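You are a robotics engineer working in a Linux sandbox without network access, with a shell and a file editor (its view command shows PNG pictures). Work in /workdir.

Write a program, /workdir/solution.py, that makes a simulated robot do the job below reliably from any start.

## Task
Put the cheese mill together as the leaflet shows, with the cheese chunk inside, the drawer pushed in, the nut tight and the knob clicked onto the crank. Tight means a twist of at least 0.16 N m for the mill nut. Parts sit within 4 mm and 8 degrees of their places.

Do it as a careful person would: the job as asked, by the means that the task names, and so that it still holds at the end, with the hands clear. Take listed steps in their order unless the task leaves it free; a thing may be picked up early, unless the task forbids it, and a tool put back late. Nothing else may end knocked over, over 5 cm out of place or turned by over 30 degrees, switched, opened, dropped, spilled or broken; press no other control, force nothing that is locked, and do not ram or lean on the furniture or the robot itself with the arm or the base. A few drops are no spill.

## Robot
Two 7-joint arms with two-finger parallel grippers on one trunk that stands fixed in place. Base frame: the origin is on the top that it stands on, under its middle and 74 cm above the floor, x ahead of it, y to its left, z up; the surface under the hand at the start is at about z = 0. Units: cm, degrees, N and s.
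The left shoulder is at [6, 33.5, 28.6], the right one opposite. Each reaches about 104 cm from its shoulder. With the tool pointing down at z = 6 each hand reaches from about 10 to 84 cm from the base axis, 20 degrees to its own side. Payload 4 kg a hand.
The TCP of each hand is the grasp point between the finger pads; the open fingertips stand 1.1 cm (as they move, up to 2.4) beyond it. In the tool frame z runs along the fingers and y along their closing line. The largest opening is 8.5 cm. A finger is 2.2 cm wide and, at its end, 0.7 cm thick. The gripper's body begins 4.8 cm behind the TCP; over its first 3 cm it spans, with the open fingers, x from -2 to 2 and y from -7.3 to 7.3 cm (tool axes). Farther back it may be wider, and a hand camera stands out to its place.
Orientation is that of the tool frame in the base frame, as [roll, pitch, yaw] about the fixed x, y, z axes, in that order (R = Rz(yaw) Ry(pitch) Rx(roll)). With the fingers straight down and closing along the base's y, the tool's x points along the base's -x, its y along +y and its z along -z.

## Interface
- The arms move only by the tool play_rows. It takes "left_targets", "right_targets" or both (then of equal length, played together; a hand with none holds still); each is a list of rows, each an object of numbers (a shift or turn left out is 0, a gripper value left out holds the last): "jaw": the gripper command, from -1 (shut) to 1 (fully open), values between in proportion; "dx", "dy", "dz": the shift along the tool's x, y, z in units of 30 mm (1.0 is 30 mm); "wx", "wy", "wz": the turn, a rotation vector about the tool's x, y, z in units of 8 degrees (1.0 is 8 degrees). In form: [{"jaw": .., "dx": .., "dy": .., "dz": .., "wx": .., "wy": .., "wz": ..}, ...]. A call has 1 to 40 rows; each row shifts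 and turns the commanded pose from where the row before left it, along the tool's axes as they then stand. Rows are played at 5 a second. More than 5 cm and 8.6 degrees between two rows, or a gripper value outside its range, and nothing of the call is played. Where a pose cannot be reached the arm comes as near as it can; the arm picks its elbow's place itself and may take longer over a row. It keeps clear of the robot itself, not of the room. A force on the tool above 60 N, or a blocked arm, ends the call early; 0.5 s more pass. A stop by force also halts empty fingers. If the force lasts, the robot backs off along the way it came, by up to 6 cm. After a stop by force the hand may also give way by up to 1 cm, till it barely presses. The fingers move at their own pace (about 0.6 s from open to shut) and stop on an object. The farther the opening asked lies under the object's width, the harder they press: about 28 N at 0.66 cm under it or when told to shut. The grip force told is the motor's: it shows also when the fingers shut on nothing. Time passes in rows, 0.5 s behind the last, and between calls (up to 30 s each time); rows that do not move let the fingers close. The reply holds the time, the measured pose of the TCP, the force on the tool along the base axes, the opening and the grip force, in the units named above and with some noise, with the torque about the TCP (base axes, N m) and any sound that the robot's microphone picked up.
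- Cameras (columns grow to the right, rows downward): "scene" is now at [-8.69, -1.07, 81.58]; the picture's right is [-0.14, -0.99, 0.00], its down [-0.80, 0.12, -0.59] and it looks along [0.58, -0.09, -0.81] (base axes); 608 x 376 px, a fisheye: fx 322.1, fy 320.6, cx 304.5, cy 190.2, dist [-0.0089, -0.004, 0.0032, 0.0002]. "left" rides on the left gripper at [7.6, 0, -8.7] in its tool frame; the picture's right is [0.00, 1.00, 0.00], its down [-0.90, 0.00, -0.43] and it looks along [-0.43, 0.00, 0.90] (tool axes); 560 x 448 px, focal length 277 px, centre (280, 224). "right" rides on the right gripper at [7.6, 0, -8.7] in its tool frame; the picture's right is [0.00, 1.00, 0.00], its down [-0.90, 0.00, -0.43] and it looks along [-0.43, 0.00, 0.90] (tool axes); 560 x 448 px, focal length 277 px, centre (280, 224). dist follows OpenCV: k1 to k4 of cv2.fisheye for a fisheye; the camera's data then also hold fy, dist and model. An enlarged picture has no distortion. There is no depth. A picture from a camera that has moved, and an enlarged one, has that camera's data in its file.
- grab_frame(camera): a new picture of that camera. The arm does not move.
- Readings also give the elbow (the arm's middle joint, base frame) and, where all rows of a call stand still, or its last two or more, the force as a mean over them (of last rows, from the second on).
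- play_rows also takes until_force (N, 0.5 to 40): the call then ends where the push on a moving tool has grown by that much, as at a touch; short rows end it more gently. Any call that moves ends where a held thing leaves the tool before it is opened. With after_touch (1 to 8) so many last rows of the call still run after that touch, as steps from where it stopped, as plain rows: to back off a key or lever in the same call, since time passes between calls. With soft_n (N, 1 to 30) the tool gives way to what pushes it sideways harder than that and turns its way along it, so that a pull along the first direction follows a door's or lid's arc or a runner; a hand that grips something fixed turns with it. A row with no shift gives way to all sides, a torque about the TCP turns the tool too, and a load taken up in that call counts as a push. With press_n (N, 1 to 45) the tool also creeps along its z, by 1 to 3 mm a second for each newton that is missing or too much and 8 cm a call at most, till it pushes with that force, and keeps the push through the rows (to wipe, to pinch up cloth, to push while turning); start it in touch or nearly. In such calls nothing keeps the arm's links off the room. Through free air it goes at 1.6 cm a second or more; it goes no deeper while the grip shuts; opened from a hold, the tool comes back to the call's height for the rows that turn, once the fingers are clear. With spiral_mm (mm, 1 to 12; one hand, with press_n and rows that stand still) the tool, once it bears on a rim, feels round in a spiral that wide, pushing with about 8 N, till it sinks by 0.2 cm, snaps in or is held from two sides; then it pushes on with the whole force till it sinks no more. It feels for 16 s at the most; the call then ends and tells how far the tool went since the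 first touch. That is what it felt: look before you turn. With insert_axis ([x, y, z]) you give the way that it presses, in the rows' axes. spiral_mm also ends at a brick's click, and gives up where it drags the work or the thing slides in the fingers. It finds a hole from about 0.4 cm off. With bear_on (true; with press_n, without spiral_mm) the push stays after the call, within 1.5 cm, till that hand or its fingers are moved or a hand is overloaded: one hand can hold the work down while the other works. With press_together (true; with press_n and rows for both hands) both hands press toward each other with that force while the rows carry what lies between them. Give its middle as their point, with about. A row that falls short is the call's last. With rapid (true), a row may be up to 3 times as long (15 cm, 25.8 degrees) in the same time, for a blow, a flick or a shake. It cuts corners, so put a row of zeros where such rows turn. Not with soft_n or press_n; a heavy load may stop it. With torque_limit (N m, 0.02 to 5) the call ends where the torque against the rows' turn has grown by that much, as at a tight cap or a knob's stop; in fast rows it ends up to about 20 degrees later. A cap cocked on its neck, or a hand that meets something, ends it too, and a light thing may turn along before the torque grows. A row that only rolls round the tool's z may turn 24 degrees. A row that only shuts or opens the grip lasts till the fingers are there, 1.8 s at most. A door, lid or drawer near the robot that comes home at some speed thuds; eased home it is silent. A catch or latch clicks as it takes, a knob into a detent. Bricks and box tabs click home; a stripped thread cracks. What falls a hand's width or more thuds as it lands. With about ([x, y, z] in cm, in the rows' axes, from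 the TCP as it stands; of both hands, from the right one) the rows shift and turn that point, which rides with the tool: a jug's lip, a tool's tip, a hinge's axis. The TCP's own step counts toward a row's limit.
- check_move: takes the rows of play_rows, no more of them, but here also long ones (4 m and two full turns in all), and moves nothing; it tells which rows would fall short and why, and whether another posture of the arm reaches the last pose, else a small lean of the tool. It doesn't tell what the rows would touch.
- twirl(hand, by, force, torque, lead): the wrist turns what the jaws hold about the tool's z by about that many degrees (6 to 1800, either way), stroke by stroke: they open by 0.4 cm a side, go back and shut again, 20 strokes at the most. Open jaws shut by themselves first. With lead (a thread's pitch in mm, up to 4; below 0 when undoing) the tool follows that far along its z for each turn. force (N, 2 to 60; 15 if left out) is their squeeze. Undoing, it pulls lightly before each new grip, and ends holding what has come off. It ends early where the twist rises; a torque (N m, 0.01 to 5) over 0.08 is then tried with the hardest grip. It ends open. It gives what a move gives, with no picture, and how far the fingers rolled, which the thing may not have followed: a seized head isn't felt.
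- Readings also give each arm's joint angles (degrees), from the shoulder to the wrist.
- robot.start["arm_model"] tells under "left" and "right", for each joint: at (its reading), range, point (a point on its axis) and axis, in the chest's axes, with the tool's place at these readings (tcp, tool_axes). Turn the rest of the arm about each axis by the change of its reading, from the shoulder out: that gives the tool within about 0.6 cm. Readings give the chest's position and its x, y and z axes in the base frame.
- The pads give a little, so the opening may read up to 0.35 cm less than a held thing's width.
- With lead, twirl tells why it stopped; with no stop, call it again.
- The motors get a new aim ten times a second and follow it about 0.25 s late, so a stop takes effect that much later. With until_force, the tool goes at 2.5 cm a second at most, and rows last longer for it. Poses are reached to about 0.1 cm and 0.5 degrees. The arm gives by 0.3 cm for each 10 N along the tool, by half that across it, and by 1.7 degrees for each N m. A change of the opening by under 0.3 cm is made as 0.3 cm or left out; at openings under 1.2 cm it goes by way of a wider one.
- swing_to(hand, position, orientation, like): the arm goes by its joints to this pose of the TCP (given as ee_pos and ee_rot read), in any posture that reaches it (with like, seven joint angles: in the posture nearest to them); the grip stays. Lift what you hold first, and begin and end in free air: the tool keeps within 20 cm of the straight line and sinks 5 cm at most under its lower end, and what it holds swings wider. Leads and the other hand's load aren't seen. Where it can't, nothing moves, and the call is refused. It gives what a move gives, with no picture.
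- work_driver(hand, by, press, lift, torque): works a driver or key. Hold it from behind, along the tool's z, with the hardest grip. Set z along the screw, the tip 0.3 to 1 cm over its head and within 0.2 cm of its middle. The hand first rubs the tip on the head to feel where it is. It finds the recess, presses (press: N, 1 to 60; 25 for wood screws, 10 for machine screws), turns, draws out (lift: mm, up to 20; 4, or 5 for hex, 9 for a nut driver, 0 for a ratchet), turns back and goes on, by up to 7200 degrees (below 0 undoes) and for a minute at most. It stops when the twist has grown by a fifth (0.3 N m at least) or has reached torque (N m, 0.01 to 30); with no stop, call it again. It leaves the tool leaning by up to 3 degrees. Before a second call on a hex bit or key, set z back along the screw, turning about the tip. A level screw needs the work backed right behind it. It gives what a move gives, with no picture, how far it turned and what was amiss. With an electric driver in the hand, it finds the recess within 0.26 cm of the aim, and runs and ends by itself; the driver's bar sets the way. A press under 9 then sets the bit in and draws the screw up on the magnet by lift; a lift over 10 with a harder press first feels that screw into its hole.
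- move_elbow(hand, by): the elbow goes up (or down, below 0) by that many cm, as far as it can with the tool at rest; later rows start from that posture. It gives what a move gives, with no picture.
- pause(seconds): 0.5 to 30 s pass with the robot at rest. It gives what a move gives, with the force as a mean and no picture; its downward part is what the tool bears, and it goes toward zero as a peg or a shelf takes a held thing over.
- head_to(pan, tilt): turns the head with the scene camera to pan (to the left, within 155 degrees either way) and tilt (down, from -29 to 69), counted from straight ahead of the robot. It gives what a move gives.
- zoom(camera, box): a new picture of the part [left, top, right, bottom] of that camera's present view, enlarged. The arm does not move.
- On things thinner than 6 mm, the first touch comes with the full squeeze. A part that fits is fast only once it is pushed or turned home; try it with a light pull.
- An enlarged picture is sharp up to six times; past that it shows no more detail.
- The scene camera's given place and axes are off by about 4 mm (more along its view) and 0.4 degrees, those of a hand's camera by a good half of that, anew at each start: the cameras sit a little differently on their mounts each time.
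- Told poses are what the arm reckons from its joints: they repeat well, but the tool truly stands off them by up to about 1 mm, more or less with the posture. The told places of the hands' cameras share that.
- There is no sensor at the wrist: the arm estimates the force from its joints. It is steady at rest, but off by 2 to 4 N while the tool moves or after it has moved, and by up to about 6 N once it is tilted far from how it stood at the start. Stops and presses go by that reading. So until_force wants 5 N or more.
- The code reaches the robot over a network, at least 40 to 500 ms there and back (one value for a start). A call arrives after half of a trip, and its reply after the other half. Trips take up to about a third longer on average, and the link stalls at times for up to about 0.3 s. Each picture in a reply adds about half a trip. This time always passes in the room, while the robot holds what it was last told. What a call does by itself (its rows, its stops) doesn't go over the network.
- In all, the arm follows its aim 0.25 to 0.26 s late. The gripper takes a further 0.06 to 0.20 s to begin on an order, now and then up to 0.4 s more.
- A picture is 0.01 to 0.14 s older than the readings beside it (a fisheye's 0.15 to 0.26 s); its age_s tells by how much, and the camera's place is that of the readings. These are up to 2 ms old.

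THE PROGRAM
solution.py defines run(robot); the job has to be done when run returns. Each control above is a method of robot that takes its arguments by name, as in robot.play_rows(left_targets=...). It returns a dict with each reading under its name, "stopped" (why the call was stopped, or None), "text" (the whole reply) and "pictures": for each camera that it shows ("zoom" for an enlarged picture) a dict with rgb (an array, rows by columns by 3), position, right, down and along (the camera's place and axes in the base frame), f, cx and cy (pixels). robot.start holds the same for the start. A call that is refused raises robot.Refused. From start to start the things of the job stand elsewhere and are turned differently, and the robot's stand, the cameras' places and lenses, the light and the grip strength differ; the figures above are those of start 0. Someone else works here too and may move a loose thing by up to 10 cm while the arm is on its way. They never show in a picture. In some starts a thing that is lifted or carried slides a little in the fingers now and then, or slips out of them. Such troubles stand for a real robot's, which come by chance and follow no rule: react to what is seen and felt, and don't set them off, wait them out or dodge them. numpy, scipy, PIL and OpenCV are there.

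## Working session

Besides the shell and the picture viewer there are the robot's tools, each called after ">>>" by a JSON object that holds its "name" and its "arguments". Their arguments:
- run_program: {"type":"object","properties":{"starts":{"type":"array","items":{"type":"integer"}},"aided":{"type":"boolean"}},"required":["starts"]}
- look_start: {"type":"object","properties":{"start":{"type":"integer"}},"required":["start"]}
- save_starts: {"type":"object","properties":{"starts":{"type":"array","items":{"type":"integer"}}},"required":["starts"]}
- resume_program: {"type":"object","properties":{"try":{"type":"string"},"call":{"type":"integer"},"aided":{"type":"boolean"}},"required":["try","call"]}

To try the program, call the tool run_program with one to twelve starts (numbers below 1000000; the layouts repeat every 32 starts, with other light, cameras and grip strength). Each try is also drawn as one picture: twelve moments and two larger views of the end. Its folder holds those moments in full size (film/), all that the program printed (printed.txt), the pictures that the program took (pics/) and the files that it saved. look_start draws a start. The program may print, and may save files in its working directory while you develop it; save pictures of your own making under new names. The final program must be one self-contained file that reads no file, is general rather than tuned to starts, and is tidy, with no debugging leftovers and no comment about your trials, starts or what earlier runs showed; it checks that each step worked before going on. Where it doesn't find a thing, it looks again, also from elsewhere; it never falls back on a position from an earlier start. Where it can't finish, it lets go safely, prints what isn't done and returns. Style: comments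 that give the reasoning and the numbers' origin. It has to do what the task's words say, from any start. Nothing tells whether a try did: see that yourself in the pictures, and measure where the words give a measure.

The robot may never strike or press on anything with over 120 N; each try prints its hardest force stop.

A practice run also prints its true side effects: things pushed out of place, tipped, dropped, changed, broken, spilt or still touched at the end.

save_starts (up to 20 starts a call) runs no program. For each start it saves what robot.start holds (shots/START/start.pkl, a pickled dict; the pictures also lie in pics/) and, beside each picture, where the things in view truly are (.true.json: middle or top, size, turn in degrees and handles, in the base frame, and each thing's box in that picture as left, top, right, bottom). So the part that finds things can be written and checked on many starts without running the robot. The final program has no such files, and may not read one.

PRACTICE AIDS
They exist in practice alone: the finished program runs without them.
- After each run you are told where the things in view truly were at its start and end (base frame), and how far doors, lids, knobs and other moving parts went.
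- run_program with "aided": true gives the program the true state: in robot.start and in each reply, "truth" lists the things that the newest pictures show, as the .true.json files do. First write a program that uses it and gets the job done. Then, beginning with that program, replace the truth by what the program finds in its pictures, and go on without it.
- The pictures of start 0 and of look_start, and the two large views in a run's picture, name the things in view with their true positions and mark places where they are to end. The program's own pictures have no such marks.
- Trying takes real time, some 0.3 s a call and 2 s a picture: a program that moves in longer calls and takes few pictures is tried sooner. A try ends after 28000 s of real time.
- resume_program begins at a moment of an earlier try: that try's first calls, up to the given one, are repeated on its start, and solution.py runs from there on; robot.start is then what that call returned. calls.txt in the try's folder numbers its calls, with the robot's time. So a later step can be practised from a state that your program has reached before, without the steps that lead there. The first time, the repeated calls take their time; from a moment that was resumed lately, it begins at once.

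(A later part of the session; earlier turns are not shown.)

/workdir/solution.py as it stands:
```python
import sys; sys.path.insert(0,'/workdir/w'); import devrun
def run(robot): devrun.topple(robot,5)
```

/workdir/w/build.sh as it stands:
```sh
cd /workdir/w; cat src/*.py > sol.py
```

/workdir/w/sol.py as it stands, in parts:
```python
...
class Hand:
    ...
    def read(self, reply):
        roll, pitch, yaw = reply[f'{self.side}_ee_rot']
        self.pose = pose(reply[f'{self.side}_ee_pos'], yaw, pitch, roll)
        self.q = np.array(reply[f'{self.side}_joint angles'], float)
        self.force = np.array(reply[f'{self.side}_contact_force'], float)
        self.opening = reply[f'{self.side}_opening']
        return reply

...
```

>>> {"name": "run_program", "arguments": {"starts": [27,0,2,8,21,13], "aided": true}}

```text
start 27: the program ran to its end; ended at 1072 s after 534 calls; force stops 0; side effects: none; picture: runs/056_start27/film.png
truly, at the start (base frame, cm): mill drawer middle [35.9, 19.2, 1.7], turned -149.0 degrees; grating disc middle [22.7, 19.9, 0.8], turned -22.0 degrees; cheese chunk middle [35.4, 31.8, 1.7], turned 86.0 degrees; mill barrel middle [38.3, 4.8, 3.5], turned -78.0 degrees; press plate middle [39.8, -21.1, 3.3], turned 29.0 degrees; mill lid middle [29.8, -50.7, 1.3], turned 103.0 degrees; mill crank middle [16.2, -14.9, 0.9], turned -53.0 degrees; crank knob middle [42.0, -33.5, 1.3], turned 163.0 degrees; mill nut middle [18.2, -32.0, 0.7], turned 131.0 degrees; leaflet middle [59.2, -9.1, 13.3], turned -94.0 degrees
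truly, at the end (base frame, cm): mill drawer middle [35.9, 19.2, 1.7], turned -149.0 degrees; grating disc middle [33.0, -10.0, 6.6], turned -52.0 degrees; cheese chunk middle [34.0, -12.7, 7.4], turned -67.0 degrees; mill barrel middle [38.3, 4.8, 3.5], turned -78.0 degrees; press plate middle [20.2, 7.8, 3.3], turned 90.0 degrees; mill lid middle [29.8, -50.7, 1.3], turned 103.0 degrees; mill crank middle [16.2, -14.9, 0.9], turned -53.0 degrees; crank knob middle [42.0, -33.5, 1.3], turned 163.0 degrees; mill nut middle [18.2, -32.0, 0.7], turned 131.0 degrees
Trying again: the disc slipped out of the fingers.

start 0: the program ran to its end; ended at 1003 s after 555 calls; force stops 0; side effects: none; picture: runs/056_start0/film.png
truly, at the start (base frame, cm): mill drawer middle [22.8, 34.5, 1.7], turned 159.0 degrees; grating disc middle [15.8, 8.4, 0.8], turned -26.0 degrees; cheese chunk middle [45.3, 22.1, 1.7], turned -104.0 degrees; mill barrel middle [32.5, 17.4, 3.5], turned -119.0 degrees; press plate middle [31.2, -24.2, 3.3], turned -63.0 degrees; mill lid middle [20.1, -21.1, 1.3], turned 32.0 degrees; mill crank middle [6.8, -15.0, 0.9], turned -84.0 degrees; crank knob middle [36.5, -15.2, 1.3], turned -46.0 degrees; mill nut middle [34.0, -33.6, 0.7], turned 7.0 degrees; leaflet middle [56.8, -5.8, 13.3], turned -98.0 degrees
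truly, at the end (base frame, cm): mill drawer middle [22.8, 34.5, 1.7], turned 159.0 degrees; grating disc middle [33.0, 0.0, 6.6], turned -56.0 degrees; cheese chunk middle [33.0, -2.0, 7.7], turned -90.0 degrees; mill barrel middle [32.5, 17.4, 3.5], turned -119.0 degrees; press plate middle [31.2, -24.2, 3.3], turned -63.0 degrees; mill lid middle [20.1, -21.1, 1.3], turned 32.0 degrees; mill crank middle [6.8, -15.0, 0.9], turned -84.0 degrees; crank knob middle [11.0, 16.2, 1.3], turned 73.0 degrees; mill nut middle [34.0, -33.6, 0.7], turned 7.0 degrees

start 2: the program ran to its end; ended at 904 s after 434 calls; force stops 0; side effects: none; picture: runs/056_start2/film.png
truly, at the start (base frame, cm): mill drawer middle [24.3, 38.6, 1.7], turned 79.0 degrees; grating disc middle [39.9, 22.6, 0.8], turned 171.0 degrees; cheese chunk middle [43.3, 34.7, 1.7], turned 122.0 degrees; mill barrel middle [25.1, -12.1, 3.5], turned -16.0 degrees; press plate middle [41.3, 11.5, 3.3], turned 74.0 degrees; mill lid middle [54.2, -24.7, 1.3], turned -34.0 degrees; mill crank middle [14.9, -23.8, 0.9], turned 148.0 degrees; crank knob middle [34.6, -23.7, 1.3], turned -32.0 degrees; mill nut middle [17.9, 13.0, 0.7], turned -91.0 degrees; leaflet middle [58.8, 8.4, 13.3], turned -91.0 degrees
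truly, at the end (base frame, cm): mill drawer middle [24.3, 38.6, 1.7], turned 79.0 degrees; grating disc middle [33.0, 0.0, 6.6], turned -170.0 degrees; cheese chunk middle [33.0, -2.0, 7.7], turned -89.0 degrees; mill barrel middle [26.2, 21.0, 3.5], turned 14.0 degrees; press plate middle [41.3, 11.5, 3.3], turned 74.0 degrees; mill lid middle [54.2, -24.7, 1.3], turned -34.0 degrees; mill crank middle [14.9, -23.8, 0.9], turned 148.0 degrees; crank knob middle [34.6, -23.7, 1.3], turned -32.0 degrees; mill nut middle [17.9, 13.0, 0.7], turned -91.0 degrees

start 8: the program ran to its end; ended at 1125 s after 558 calls; force stops 0; side effects: none; picture: runs/056_start8/film.png
truly, at the start (base frame, cm): mill drawer middle [54.7, 19.3, 1.7], turned -160.0 degrees; grating disc middle [64.7, 16.7, 0.8], turned 88.0 degrees; cheese chunk middle [65.0, -14.6, 1.7], turned 166.0 degrees; mill barrel middle [76.5, -7.9, 3.5], turned -11.0 degrees; press plate middle [26.0, -14.9, 3.3], turned -147.0 degrees; mill lid middle [38.3, 14.2, 1.3], turned -33.0 degrees; mill crank middle [44.0, -5.7, 0.9], turned -173.0 degrees; crank knob middle [36.1, -13.0, 1.3], turned 5.0 degrees; mill nut middle [46.3, -14.5, 0.7], turned 137.0 degrees; leaflet middle [60.7, -30.7, 13.3], turned 177.0 degrees
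truly, at the end (base frame, cm): mill drawer middle [54.7, 19.3, 1.7], turned -160.0 degrees; grating disc middle [60.1, -3.0, 6.6], turned 56.0 degrees; cheese chunk middle [57.5, -3.7, 7.2], turned -163.0 degrees; mill barrel middle [76.5, -7.9, 3.5], turned -11.0 degrees; press plate middle [26.0, -14.9, 3.3], turned -147.0 degrees; mill lid middle [38.3, 14.2, 1.3], turned -33.0 degrees; mill crank middle [77.9, 9.9, 0.9], turned -45.0 degrees; crank knob middle [36.1, -13.0, 1.3], turned 5.0 degrees; mill nut middle [46.3, -14.5, 0.7], turned 137.0 degrees
Trying again: the cheese slipped out of the fingers.

start 21: the program ran to its end; ended at 1195 s after 472 calls; force stops 0; side effects: none; picture: runs/056_start21/film.png
truly, at the start (base frame, cm): mill drawer middle [28.3, 36.6, 1.7], turned 143.0 degrees; grating disc middle [-3.4, 23.8, 0.8], turned -157.0 degrees; cheese chunk middle [34.3, -4.3, 1.7], turned -129.0 degrees; mill barrel middle [21.7, 20.6, 3.5], turned 145.0 degrees; press plate middle [27.5, -15.3, 3.3], turned 63.0 degrees; mill lid middle [32.0, -25.6, 1.3], turned 78.0 degrees; mill crank middle [4.6, -22.0, 0.9], turned -34.0 degrees; crank knob middle [14.5, -16.6, 1.3], turned -94.0 degrees; mill nut middle [9.8, 18.4, 0.7], turned -32.0 degrees; leaflet middle [50.7, 2.3, 13.3], turned -93.0 degrees
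truly, at the end (base frame, cm): mill drawer middle [28.3, 36.6, 1.7], turned 143.0 degrees; grating disc middle [22.9, 0.0, 6.6], turned -159.0 degrees; cheese chunk middle [21.0, 0.0, 7.7], turned -159.0 degrees; mill barrel middle [21.7, 20.6, 3.5], turned 145.0 degrees; press plate middle [27.5, -15.3, 3.3], turned 63.0 degrees; mill lid middle [32.0, -25.6, 1.3], turned 78.0 degrees; mill crank middle [4.6, -22.0, 0.9], turned -34.0 degrees; crank knob middle [14.5, -16.6, 1.3], turned -94.0 degrees; mill nut middle [9.8, 18.4, 0.7], turned -32.0 degrees

start 13: the program ran to its end; ended at 901 s after 433 calls; force stops 0; side effects: none; picture: runs/056_start13/film.png
truly, at the start (base frame, cm): mill drawer middle [35.3, 21.2, 1.7], turned -50.0 degrees; grating disc middle [24.1, 3.5, 0.8], turned -134.0 degrees; cheese chunk middle [8.9, 15.0, 1.7], turned 62.0 degrees; mill barrel middle [38.0, 9.5, 3.5], turned -86.0 degrees; press plate middle [24.9, -22.4, 3.3], turned -18.0 degrees; mill lid middle [33.2, -33.5, 1.3], turned -9.0 degrees; mill crank middle [14.0, -19.1, 0.9], turned -177.0 degrees; mill nut middle [49.1, -46.6, 0.7], turned 53.0 degrees; leaflet middle [59.0, -10.3, 13.3], turned -90.0 degrees
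truly, at the end (base frame, cm): mill drawer middle [35.3, 21.2, 1.7], turned -50.0 degrees; grating disc middle [33.0, -10.0, 6.6], turned -144.0 degrees; cheese chunk middle [33.2, -12.3, 8.1], turned -48.0 degrees; mill barrel middle [38.0, 9.5, 3.5], turned -86.0 degrees; press plate middle [24.9, -22.4, 3.3], turned -18.0 degrees; mill lid middle [33.2, -33.5, 1.3], turned -9.0 degrees; mill crank middle [14.0, -19.1, 0.9], turned -177.0 degrees; mill nut middle [49.1, -46.6, 0.7], turned 53.0 degrees
Trying again: the cheese slipped out of the fingers.
```

```bash
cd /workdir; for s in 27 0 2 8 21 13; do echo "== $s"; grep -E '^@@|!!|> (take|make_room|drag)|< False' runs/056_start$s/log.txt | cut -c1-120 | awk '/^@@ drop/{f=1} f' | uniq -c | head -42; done
```

```text
== 27
      1 @@ drop from 1.8
      1 @@ lies up [0.60 -0.11 0.79] at [0.8 2.1 7.9] true [0.7 2.1 8.0]
      1 > take cheese left w4.1 tilt 35 slant 0 slope 0.11 seat False
      1 > take cheese left w4.1 tilt 10 slant 0 slope 0.00 seat True
      1 @@ drop from 1.8
      1 @@ lies up [-0.92 0.11 0.37] at [-0.1 3.3 7.3] true [-0.1 3.2 7.5]
      1 > take cheese left w4.1 tilt 20 slant 0 slope 0.11 seat False
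      1 > take cheese left w4.1 tilt 10 slant 0 slope 0.00 seat True
      1 @@ drop from 2.5
      1 @@ lies up [0.09 -0.21 0.97] at [0.5 2.0 7.9] true [0.4 2.0 8.1]
      1 > take cheese right w4.1 tilt 45 slant 0 slope 0.21 seat True
      1 @@ drop from 2.5
      1 @@ lies up [-0.86 0.46 -0.21] at [-1.0 2.6 7.2] true [-1.0 2.7 7.4]
      1 > make_room cheese 
      1 > take plate right w1.5 tilt 0 slant 0 slope 0.00 seat False
     15 > make_room cheese 
      1 @@ FAILED Trouble('the cheese could not be brought to its place')
== 0
      1 @@ drop from 4.0
      1 @@ lies up [0.95 -0.20 0.25] at [1.2 2.6 7.3] true [1.1 2.6 7.4]
      1 > make_room cheese 
      1 > take knob right w2.5 tilt 0 slant 0 slope 0.00 seat False
      5 > make_room cheese 
      1 > take cheese left w4.1 tilt 35 slant 0 slope 0.11 seat False
      1 < False
      2 > make_room cheese 
      1 > take cheese left w4.1 tilt -35 slant 0 slope 0.11 seat False
      1 > take cheese left w4.1 tilt 20 slant 0 slope 0.00 seat True
      1 < False
      1 > take cheese left w4.1 tilt 20 slant 0 slope 0.00 seat True
      1 @@ drop from 4.0
      1 @@ lies up [0.57 -0.00 0.82] at [0.6 2.0 7.9] true [0.7 2.0 7.9]
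      1 > take cheese left w4.1 tilt -35 slant 0 slope 0.01 seat False
      1 > take cheese left w4.1 tilt 10 slant 0 slope 0.00 seat True
      1 @@ drop from 2.5
      1 @@ lies up [-0.89 0.18 0.41] at [0.9 3.2 7.3] true [0.8 3.3 7.6]
      1 > take cheese left w4.1 tilt -45 slant 0 slope 0.18 seat False
      1 > take cheese left w4.1 tilt 10 slant 0 slope 0.00 seat True
      1 @@ drop from 2.5
      1 @@ lies up [-0.94 0.03 0.33] at [-0.1 3.2 7.6] true [0.1 3.2 7.5]
      1 > take cheese left w4.1 tilt 35 slant 0 slope 0.03 seat False
      1 > take cheese left w4.1 tilt 20 slant 0 slope 0.00 seat True
      1 @@ drop from 2.5
      1 @@ lies up [0.28 -0.24 0.93] at [0.2 2.3 7.9] true [0.2 2.3 8.1]
      1 > take cheese right w4.1 tilt 10 slant 0 slope 0.24 seat False
      1 > take cheese right w4.1 tilt 20 slant 0 slope 0.00 seat True
      1 @@ fitted [-0.02 2.00 7.70]
== 2
      1 @@ drop from 1.8
      1 @@ lies up [-0.91 0.06 0.40] at [1.2 3.2 7.4] true [1.2 3.2 7.5]
      1 > take cheese left w4.1 tilt 35 slant 0 slope 0.05 seat False
      1 > take cheese right w4.1 tilt 10 slant 0 slope 0.00 seat True
      1 @@ drop from 1.8
      1 < False
      1 @@ lies up [1.00 -0.02 0.00] at [-0.7 10.3 0.9] true [-0.7 10.3 0.9]
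      1 > make_room cheese 
      1 > take barrel right w7.4 tilt -10 slant 0 slope 0.00 seat False
      1 > take cheese left w4.1 tilt 0 slant 0 slope 0.03 seat False
      1 > take cheese right w4.1 tilt 60 slant 10 slope 0.00 seat False
      1 > take cheese left w4.1 tilt 20 slant 0 slope 0.00 seat True
      1 @@ drop from 2.5
      1 @@ lies up [-0.94 0.09 0.33] at [0.7 3.2 7.6] true [0.7 3.2 7.5]
      1 > take cheese left w4.1 tilt 35 slant 0 slope 0.09 seat False
      1 > take cheese left w4.1 tilt 20 slant 0 slope 0.00 seat True
      1 @@ drop from 4.0
      1 @@ lies up [-0.00 0.00 1.00] at [0.5 2.0 7.6] true [0.5 2.0 7.7]
      1 > take cheese left w4.1 tilt 20 slant 0 slope 0.00 seat True
      1 @@ drop from 1.8
      1 @@ lies up [-0.93 -0.12 0.35] at [-1.2 2.9 7.3] true [-1.3 2.8 7.5]
      1 > take cheese right w4.1 tilt 35 slant 0 slope 0.12 seat False
      1 > take cheese left w4.1 tilt 20 slant 0 slope 0.00 seat True
      1 @@ fitted [0.03 2.05 7.69]
== 8
      1 @@ drop from 1.8
      1 @@ lies up [0.01 -0.00 1.00] at [-1.5 1.8 7.6] true [-1.4 1.8 7.7]
      1 > take cheese right w4.1 tilt 20 slant 0 slope 0.01 seat True
      1 @@ drop from 2.5
      1 @@ lies up [-0.93 0.01 0.36] at [-0.1 3.2 7.4] true [-0.0 3.2 7.5]
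      1 > take cheese right w4.1 tilt 20 slant 0 slope 0.01 seat False
      1 > take cheese left w4.1 tilt 20 slant 0 slope 0.00 seat True
      1 @@ drop from 1.8
      1 < False
      1 @@ lies up [0.91 0.02 0.40] at [-2.9 10.2 1.5] true [-2.8 10.1 1.5]
      1 > take cheese left w4.1 tilt -45 slant 0 slope 0.02 seat False
      1 > take cheese left w4.1 tilt 20 slant 0 slope 0.00 seat True
      1 @@ drop from 4.0
      1 @@ lies up [-1.00 0.03 -0.05] at [0.8 2.7 7.5] true [0.9 2.7 7.6]
      1 > make_room cheese 
      1 > take crank left w2.85 tilt 10 slant 0 slope 0.00 seat False
      2 > make_room cheese 
      1 > take cheese left w4.1 tilt 60 slant 0 slope 0.01 seat False
      1 < False
      1 > take cheese left w4.1 tilt 60 slant 0 slope 0.00 seat False
      1 < False
     11 > make_room cheese 
      1 @@ FAILED Trouble('the cheese could not be brought to its place')
== 21
      1 @@ drop from 2.5
      1 @@ lies up [0.00 -0.00 1.00] at [1.2 2.7 7.6] true [1.2 2.6 7.7]
      1 > take cheese left w4.1 tilt 20 slant 0 slope 0.00 seat True
      1 @@ drop from 2.5
      1 @@ lies up [0.00 -0.00 1.00] at [0.7 2.2 7.6] true [0.7 2.1 7.7]
      1 > take cheese left w4.1 tilt 20 slant 0 slope 0.00 seat True
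      1 @@ drop from 1.8
      1 @@ lies up [0.74 0.61 0.27] at [2.1 0.0 7.7] true [2.0 0.0 7.7]
      1 > make_room cheese 
     19 < False
      1 @@ FAILED Trouble('the cheese could not be found')
== 13
      1 @@ drop from 4.0
      1 @@ lies up [0.34 -0.28 0.90] at [1.0 2.2 8.0] true [1.0 2.2 8.1]
      1 > take cheese right w4.1 tilt -35 slant 0 slope 0.28 seat False
      1 > take cheese right w4.1 tilt 10 slant 0 slope 0.00 seat True
      1 !! Trouble in take : the cheese slipped out of the fingers
      1 > take cheese right w4.1 tilt 10 slant 0 slope 0.00 seat True
      1 @@ drop from 4.0
      1 @@ lies up [0.60 -0.48 0.64] at [-0.2 2.3 8.1] true [-0.2 2.3 8.1]
     16 > make_room cheese 
      1 @@ FAILED Trouble('the cheese could not be brought to its place')
```

```bash
cd /workdir && sh w/build.sh && cp w/sol.py solution.py && wc -l solution.py && awk 'length>120' solution.py | head; python3 -c "import ast;ast.parse(open('solution.py').read())"; head -60 solution.py; ps aux | grep -v grep | grep -E 'mem|python' | head
```

```text
2351 solution.py
"""Put the cheese mill together in the leaflet's order.

The head camera finds the parts, a planner chooses a hand and a grasp that keep the arm off
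everything else, and the hand's camera measures the held part and its seat in the same view,
so that the camera's mounting error cancels. Every step is checked by touch and by sight.

Units: cm, degrees, N. A pose is a 4 x 4 matrix. Sizes were measured on enlarged pictures.
"""
import contextlib
import itertools
from dataclasses import dataclass

import cv2
import numpy as np
from scipy.optimize import least_squares
from scipy.spatial.distance import cdist
from scipy.spatial.transform import Rotation


class Trouble(Exception):
    """A step did not work; the text says what was seen or felt."""


class Lost(Trouble):
    """A part is no longer where the fingers had it."""


class Barred(Trouble):
    """The robot would not make a swing as asked."""


# ------------------------------------------------------------------------------------ poses

def pose(at=(0, 0, 0), yaw=0.0, pitch=0.0, roll=0.0):
    T = np.eye(4)
    T[:3, :3] = Rotation.from_euler('xyz', [roll, pitch, yaw], degrees=True).as_matrix()
    T[:3, 3] = at
    return T


def tool(at, heading, tilt=0.0):
    """Hand pose with the camera's side toward `heading`. At tilt 0 the fingers point down;
    a tilt above 0 swings them toward the heading and brings the camera over them."""
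    return pose(at, heading, -tilt, 180)


def inv(T):
    return np.linalg.inv(T)


def apply(T, points):
    return np.asarray(points, float) @ T[:3, :3].T + T[:3, 3]


def moved(T, shift):
    T = T.copy()
    T[:3, 3] += shift
    return T
```

```bash
cd /workdir; ls; cat w/sm.sh
```

```text
pics
runs
shots
solution.py
start0
w
# summary of runs: sm.sh 024
for d in /workdir/runs/$1_start*; do echo "== $(basename $d) $(grep -E '^==' $d/log.txt | tail -1)"; grep -E '^(!!|< False|== |> search_for|> make_room|> back_off|pressed [34]|sol\.|[A-Za-z]*Error)|REFUSED|heard: (thud|crack|pop)|stopped: (a|the arm|force|blocked)' $d/log.txt | sed -E 's/^== ([a-z]+) .*/[\1]/; s/^#([0-9]+) .*(heard: [a-z]+|REFUSED|stopped: .{20}).*/#\1 \2/; s/Trouble in //' | cut -c1-90 | uniq | tr '\n' ';' | sed 's/\];/]/g'; echo; done
```

```bash
cd /workdir; cp w/sol.py w/sol_057.py
```

```text
(no output)
```

>>> {"name": "run_program", "arguments": {"starts": [315,309,300,329,338,355]}}

```text
start 315: the program ran to its end; ended at 856 s after 392 calls; force stops 0; side effects: none; picture: runs/057_start315/film.png
truly, at the start (base frame, cm): mill drawer middle [35.9, 19.2, 1.7], turned -149.0 degrees; grating disc middle [22.7, 19.9, 0.8], turned -22.0 degrees; cheese chunk middle [35.4, 31.8, 1.7], turned 86.0 degrees; mill barrel middle [38.3, 4.8, 3.5], turned -78.0 degrees; press plate middle [39.8, -21.1, 3.3], turned 29.0 degrees; mill lid middle [29.8, -50.7, 1.3], turned 103.0 degrees; mill crank middle [16.2, -14.9, 0.9], turned -53.0 degrees; crank knob middle [42.0, -33.5, 1.3], turned 163.0 degrees; mill nut middle [18.2, -32.0, 0.7], turned 131.0 degrees; leaflet middle [59.2, -9.1, 13.3], turned -94.0 degrees
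truly, at the end (base frame, cm): mill drawer middle [31.5, -10.0, 2.7], turned -90.0 degrees; grating disc middle [33.0, -10.0, 6.6], turned 18.0 degrees; mill barrel middle [33.0, -10.0, 9.5], turned -78.0 degrees; press plate middle [33.0, -10.0, 12.7], turned 30.0 degrees; mill lid middle [33.1, -10.0, 13.7], turned 74.0 degrees; mill crank middle [33.0, -13.3, 15.9], turned -91.0 degrees; crank knob middle [32.9, -17.2, 17.0], turned 61.0 degrees; mill nut middle [33.0, -10.0, 16.8], turned 145.0 degrees
The mill is put together.

start 309: the program ran to its end; ended at 997 s after 483 calls; force stops 0; side effects: none; picture: runs/057_start309/film.png
truly, at the start (base frame, cm): mill drawer middle [28.3, 36.6, 1.7], turned 143.0 degrees; grating disc middle [-3.4, 23.8, 0.8], turned -157.0 degrees; cheese chunk middle [34.3, -4.3, 1.7], turned -129.0 degrees; mill barrel middle [21.7, 20.6, 3.5], turned 145.0 degrees; press plate middle [27.5, -15.3, 3.3], turned 63.0 degrees; mill lid middle [32.0, -25.6, 1.3], turned 78.0 degrees; mill crank middle [4.6, -22.0, 0.9], turned -34.0 degrees; crank knob middle [14.5, -16.6, 1.3], turned -94.0 degrees; mill nut middle [9.8, 18.4, 0.7], turned -32.0 degrees; leaflet middle [50.7, 2.3, 13.3], turned -93.0 degrees
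truly, at the end (base frame, cm): mill drawer middle [21.5, 0.0, 2.7], turned -90.0 degrees; grating disc middle [23.1, 0.0, 6.6], turned 159.0 degrees; cheese chunk middle [22.9, -2.1, 7.7], turned -90.0 degrees; mill barrel middle [23.0, 0.0, 9.5], turned 99.0 degrees; press plate middle [23.0, 0.1, 12.7], turned 90.0 degrees; mill lid middle [23.0, 0.1, 13.7], turned 154.0 degrees; mill crank middle [23.0, -3.3, 15.9], turned -90.0 degrees; crank knob middle [22.9, -7.2, 16.9], turned -58.0 degrees; mill nut middle [23.0, 0.0, 16.8], turned -47.0 degrees
The mill is put together.

start 300: the program ran to its end; ended at 895 s after 375 calls; force stops 0; side effects: none; picture: runs/057_start300/film.png
truly, at the start (base frame, cm): mill drawer middle [18.5, 33.8, 1.7], turned -53.0 degrees; grating disc middle [23.9, 9.5, 0.8], turned -68.0 degrees; cheese chunk middle [47.5, 20.1, 1.7], turned 55.0 degrees; mill barrel middle [30.4, 24.8, 3.5], turned 104.0 degrees; press plate middle [44.6, -10.2, 3.3], turned 68.0 degrees; mill lid middle [42.9, -21.1, 1.3], turned 88.0 degrees; mill crank middle [27.2, -18.6, 0.9], turned 13.0 degrees; crank knob middle [26.4, -26.4, 1.3], turned 19.0 degrees; mill nut middle [13.1, -8.6, 0.7], turned 115.0 degrees; leaflet middle [60.8, -8.4, 13.3], turned -91.0 degrees
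truly, at the end (base frame, cm): mill drawer middle [31.5, -5.0, 2.7], turned -90.0 degrees; grating disc middle [33.0, -5.0, 6.6], turned -87.0 degrees; cheese chunk middle [32.7, -7.0, 7.7], turned -100.0 degrees; mill barrel middle [32.9, -5.0, 9.5], turned 12.0 degrees; press plate middle [33.0, -5.0, 12.7], turned 27.0 degrees; mill lid middle [33.0, -5.0, 13.7], turned 101.0 degrees; mill crank middle [32.9, -8.3, 15.9], turned -91.0 degrees; crank knob middle [32.9, -12.2, 17.0], turned 27.0 degrees; mill nut middle [33.0, -5.0, 16.8], turned 153.0 degrees
The mill is put together.

start 329: the program ran to its end; ended at 845 s after 353 calls; force stops 0; side effects: none; picture: runs/057_start329/film.png
truly, at the start (base frame, cm): mill drawer middle [49.0, 16.2, 1.7], turned 90.0 degrees; grating disc middle [64.5, 16.8, 0.8], turned -27.0 degrees; cheese chunk middle [81.6, 2.1, 1.7], turned 116.0 degrees; mill barrel middle [90.8, 0.5, 3.5], turned 103.0 degrees; press plate middle [42.9, -15.6, 3.3], turned -11.0 degrees; mill lid middle [68.3, -13.9, 1.3], turned -13.0 degrees; mill crank middle [28.1, 11.5, 0.9], turned -3.0 degrees; crank knob middle [41.6, 24.9, 1.3], turned -2.0 degrees; mill nut middle [38.2, 2.0, 0.7], turned -41.0 degrees; leaflet middle [60.0, -30.9, 13.3], turned 180.0 degrees
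truly, at the end (base frame, cm): mill drawer middle [59.9, -1.5, 2.7], turned -180.0 degrees; grating disc middle [60.0, -3.0, 6.6], turned -57.0 degrees; cheese chunk middle [58.0, -3.0, 7.7], turned -179.0 degrees; mill barrel middle [60.0, -3.0, 9.5], turned 134.0 degrees; press plate middle [60.0, -3.0, 12.7], turned 0.0 degrees; mill lid middle [60.0, -3.0, 13.7], turned 2.0 degrees; mill crank middle [56.6, -2.9, 15.9], turned 179.0 degrees; crank knob middle [52.7, -2.8, 17.0], turned 122.0 degrees; mill nut middle [60.0, -3.0, 16.8], turned -55.0 degrees
The mill is put together.

start 338: the program ran to its end; ended at 917 s after 431 calls; force stops 0; side effects: none; picture: runs/057_start338/film.png
truly, at the start (base frame, cm): mill drawer middle [73.2, 12.0, 1.7], turned -118.0 degrees; grating disc middle [96.1, 3.2, 0.8], turned -15.0 degrees; cheese chunk middle [71.2, -0.3, 1.7], turned 10.0 degrees; mill barrel middle [81.8, -5.1, 3.5], turned -90.0 degrees; press plate middle [60.7, 13.9, 3.3], turned 13.0 degrees; mill lid middle [36.9, 18.8, 1.3], turned -111.0 degrees; mill crank middle [40.8, 7.9, 0.9], turned 147.0 degrees; crank knob middle [37.1, -1.8, 1.3], turned 176.0 degrees; mill nut middle [25.9, -15.9, 0.7], turned -57.0 degrees; leaflet middle [54.7, -26.5, 13.3], turned -176.0 degrees
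truly, at the end (base frame, cm): mill drawer middle [59.9, -1.5, 2.7], turned -180.0 degrees; grating disc middle [60.0, -3.1, 6.6], turned 22.0 degrees; cheese chunk middle [58.1, -3.0, 7.7], turned -180.0 degrees; mill barrel middle [60.0, -2.9, 9.5], turned -104.0 degrees; press plate middle [60.0, -3.0, 12.7], turned 1.0 degrees; mill lid middle [60.0, -2.9, 13.7], turned -126.0 degrees; mill crank middle [56.7, -3.1, 15.9], turned -178.0 degrees; crank knob middle [52.8, -3.3, 17.0], turned -163.0 degrees; mill nut middle [60.0, -3.0, 16.8], turned -18.0 degrees
Trying again: the disc slipped out of the fingers.
The mill is put together.

start 355: the program ran to its end; ended at 936 s after 403 calls; force stops 0; side effects: none; picture: runs/057_start355/film.png
truly, at the start (base frame, cm): mill drawer middle [28.7, 7.3, 1.7], turned 32.0 degrees; grating disc middle [10.7, 14.7, 0.8], turned 32.0 degrees; cheese chunk middle [24.8, 31.0, 1.7], turned 33.0 degrees; mill barrel middle [50.2, 20.8, 3.5], turned -73.0 degrees; press plate middle [34.4, -23.3, 3.3], turned 113.0 degrees; mill lid middle [31.4, -34.9, 1.3], turned 34.0 degrees; mill crank middle [15.5, -6.0, 0.9], turned 128.0 degrees; crank knob middle [18.0, -27.9, 1.3], turned 170.0 degrees; mill nut middle [21.7, -34.6, 0.7], turned 134.0 degrees; leaflet middle [52.1, -10.2, 13.3], turned -86.0 degrees
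truly, at the end (base frame, cm): mill drawer middle [31.5, -9.9, 2.7], turned -90.0 degrees; grating disc middle [33.0, -10.0, 6.6], turned -18.0 degrees; cheese chunk middle [33.0, -12.1, 7.7], turned -90.0 degrees; mill barrel middle [33.0, -10.0, 9.5], turned -102.0 degrees; press plate middle [33.0, -10.0, 12.7], turned 150.0 degrees; mill lid middle [33.0, -9.9, 13.7], turned 49.0 degrees; mill crank middle [33.0, -13.3, 15.9], turned -90.0 degrees; crank knob middle [33.1, -17.2, 17.0], turned 34.0 degrees; mill nut middle [33.0, -10.0, 16.8], turned 152.0 degrees
The mill is put together.
```

View /workdir/runs/057_start315/film.png

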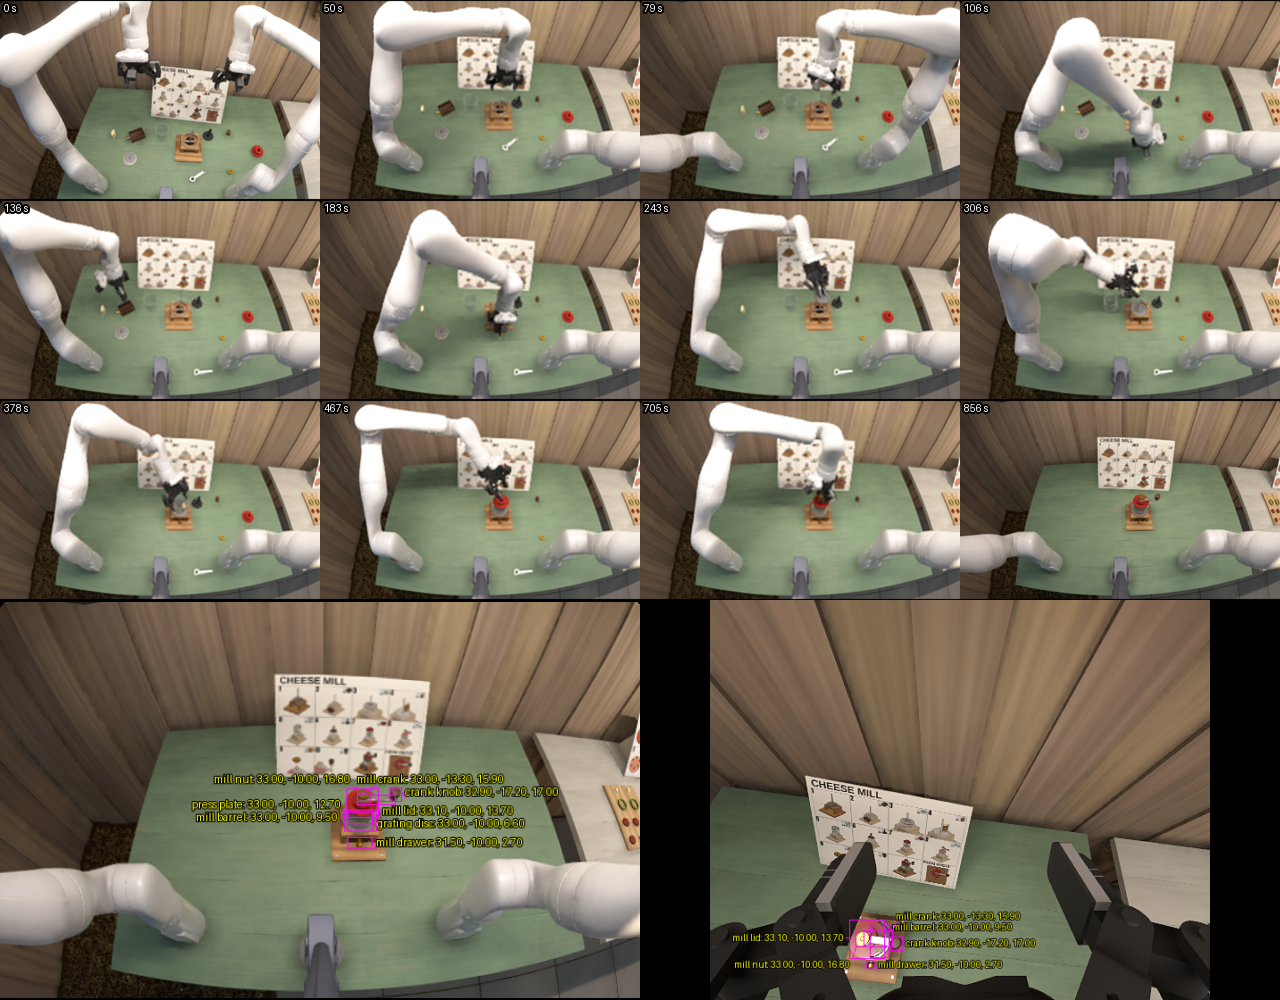

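```bash
cd /workdir && ls runs/057_start315 runs/057_start315/film; ls runs/057_start315/pics | wc -l; cat runs/057_start315/printed.txt; head -5 runs/057_start315/calls.txt; for s in 315 309 300 329 338 355; do echo $s; grep -cE 'twirl' runs/057_start$s/calls.txt; done
```

```text
runs/057_start315:
calls.txt
film
film.png
pics
printed.txt
solution.py

runs/057_start315/film:
00_0s.png
01_50s.png
02_79s.png
03_106s.png
04_136s.png
05_183s.png
06_243s.png
07_306s.png
08_378s.png
09_467s.png
10_705s.png
11_856s.png
168
The mill is put together.
1 0.8 s play_rows
2 2.0 s play_rows
3 10.2 s swing_to
4 18.3 s swing_to
5 19.6 s head_to
315
3
309
3
300
3
329
3
338
3
355
3
```

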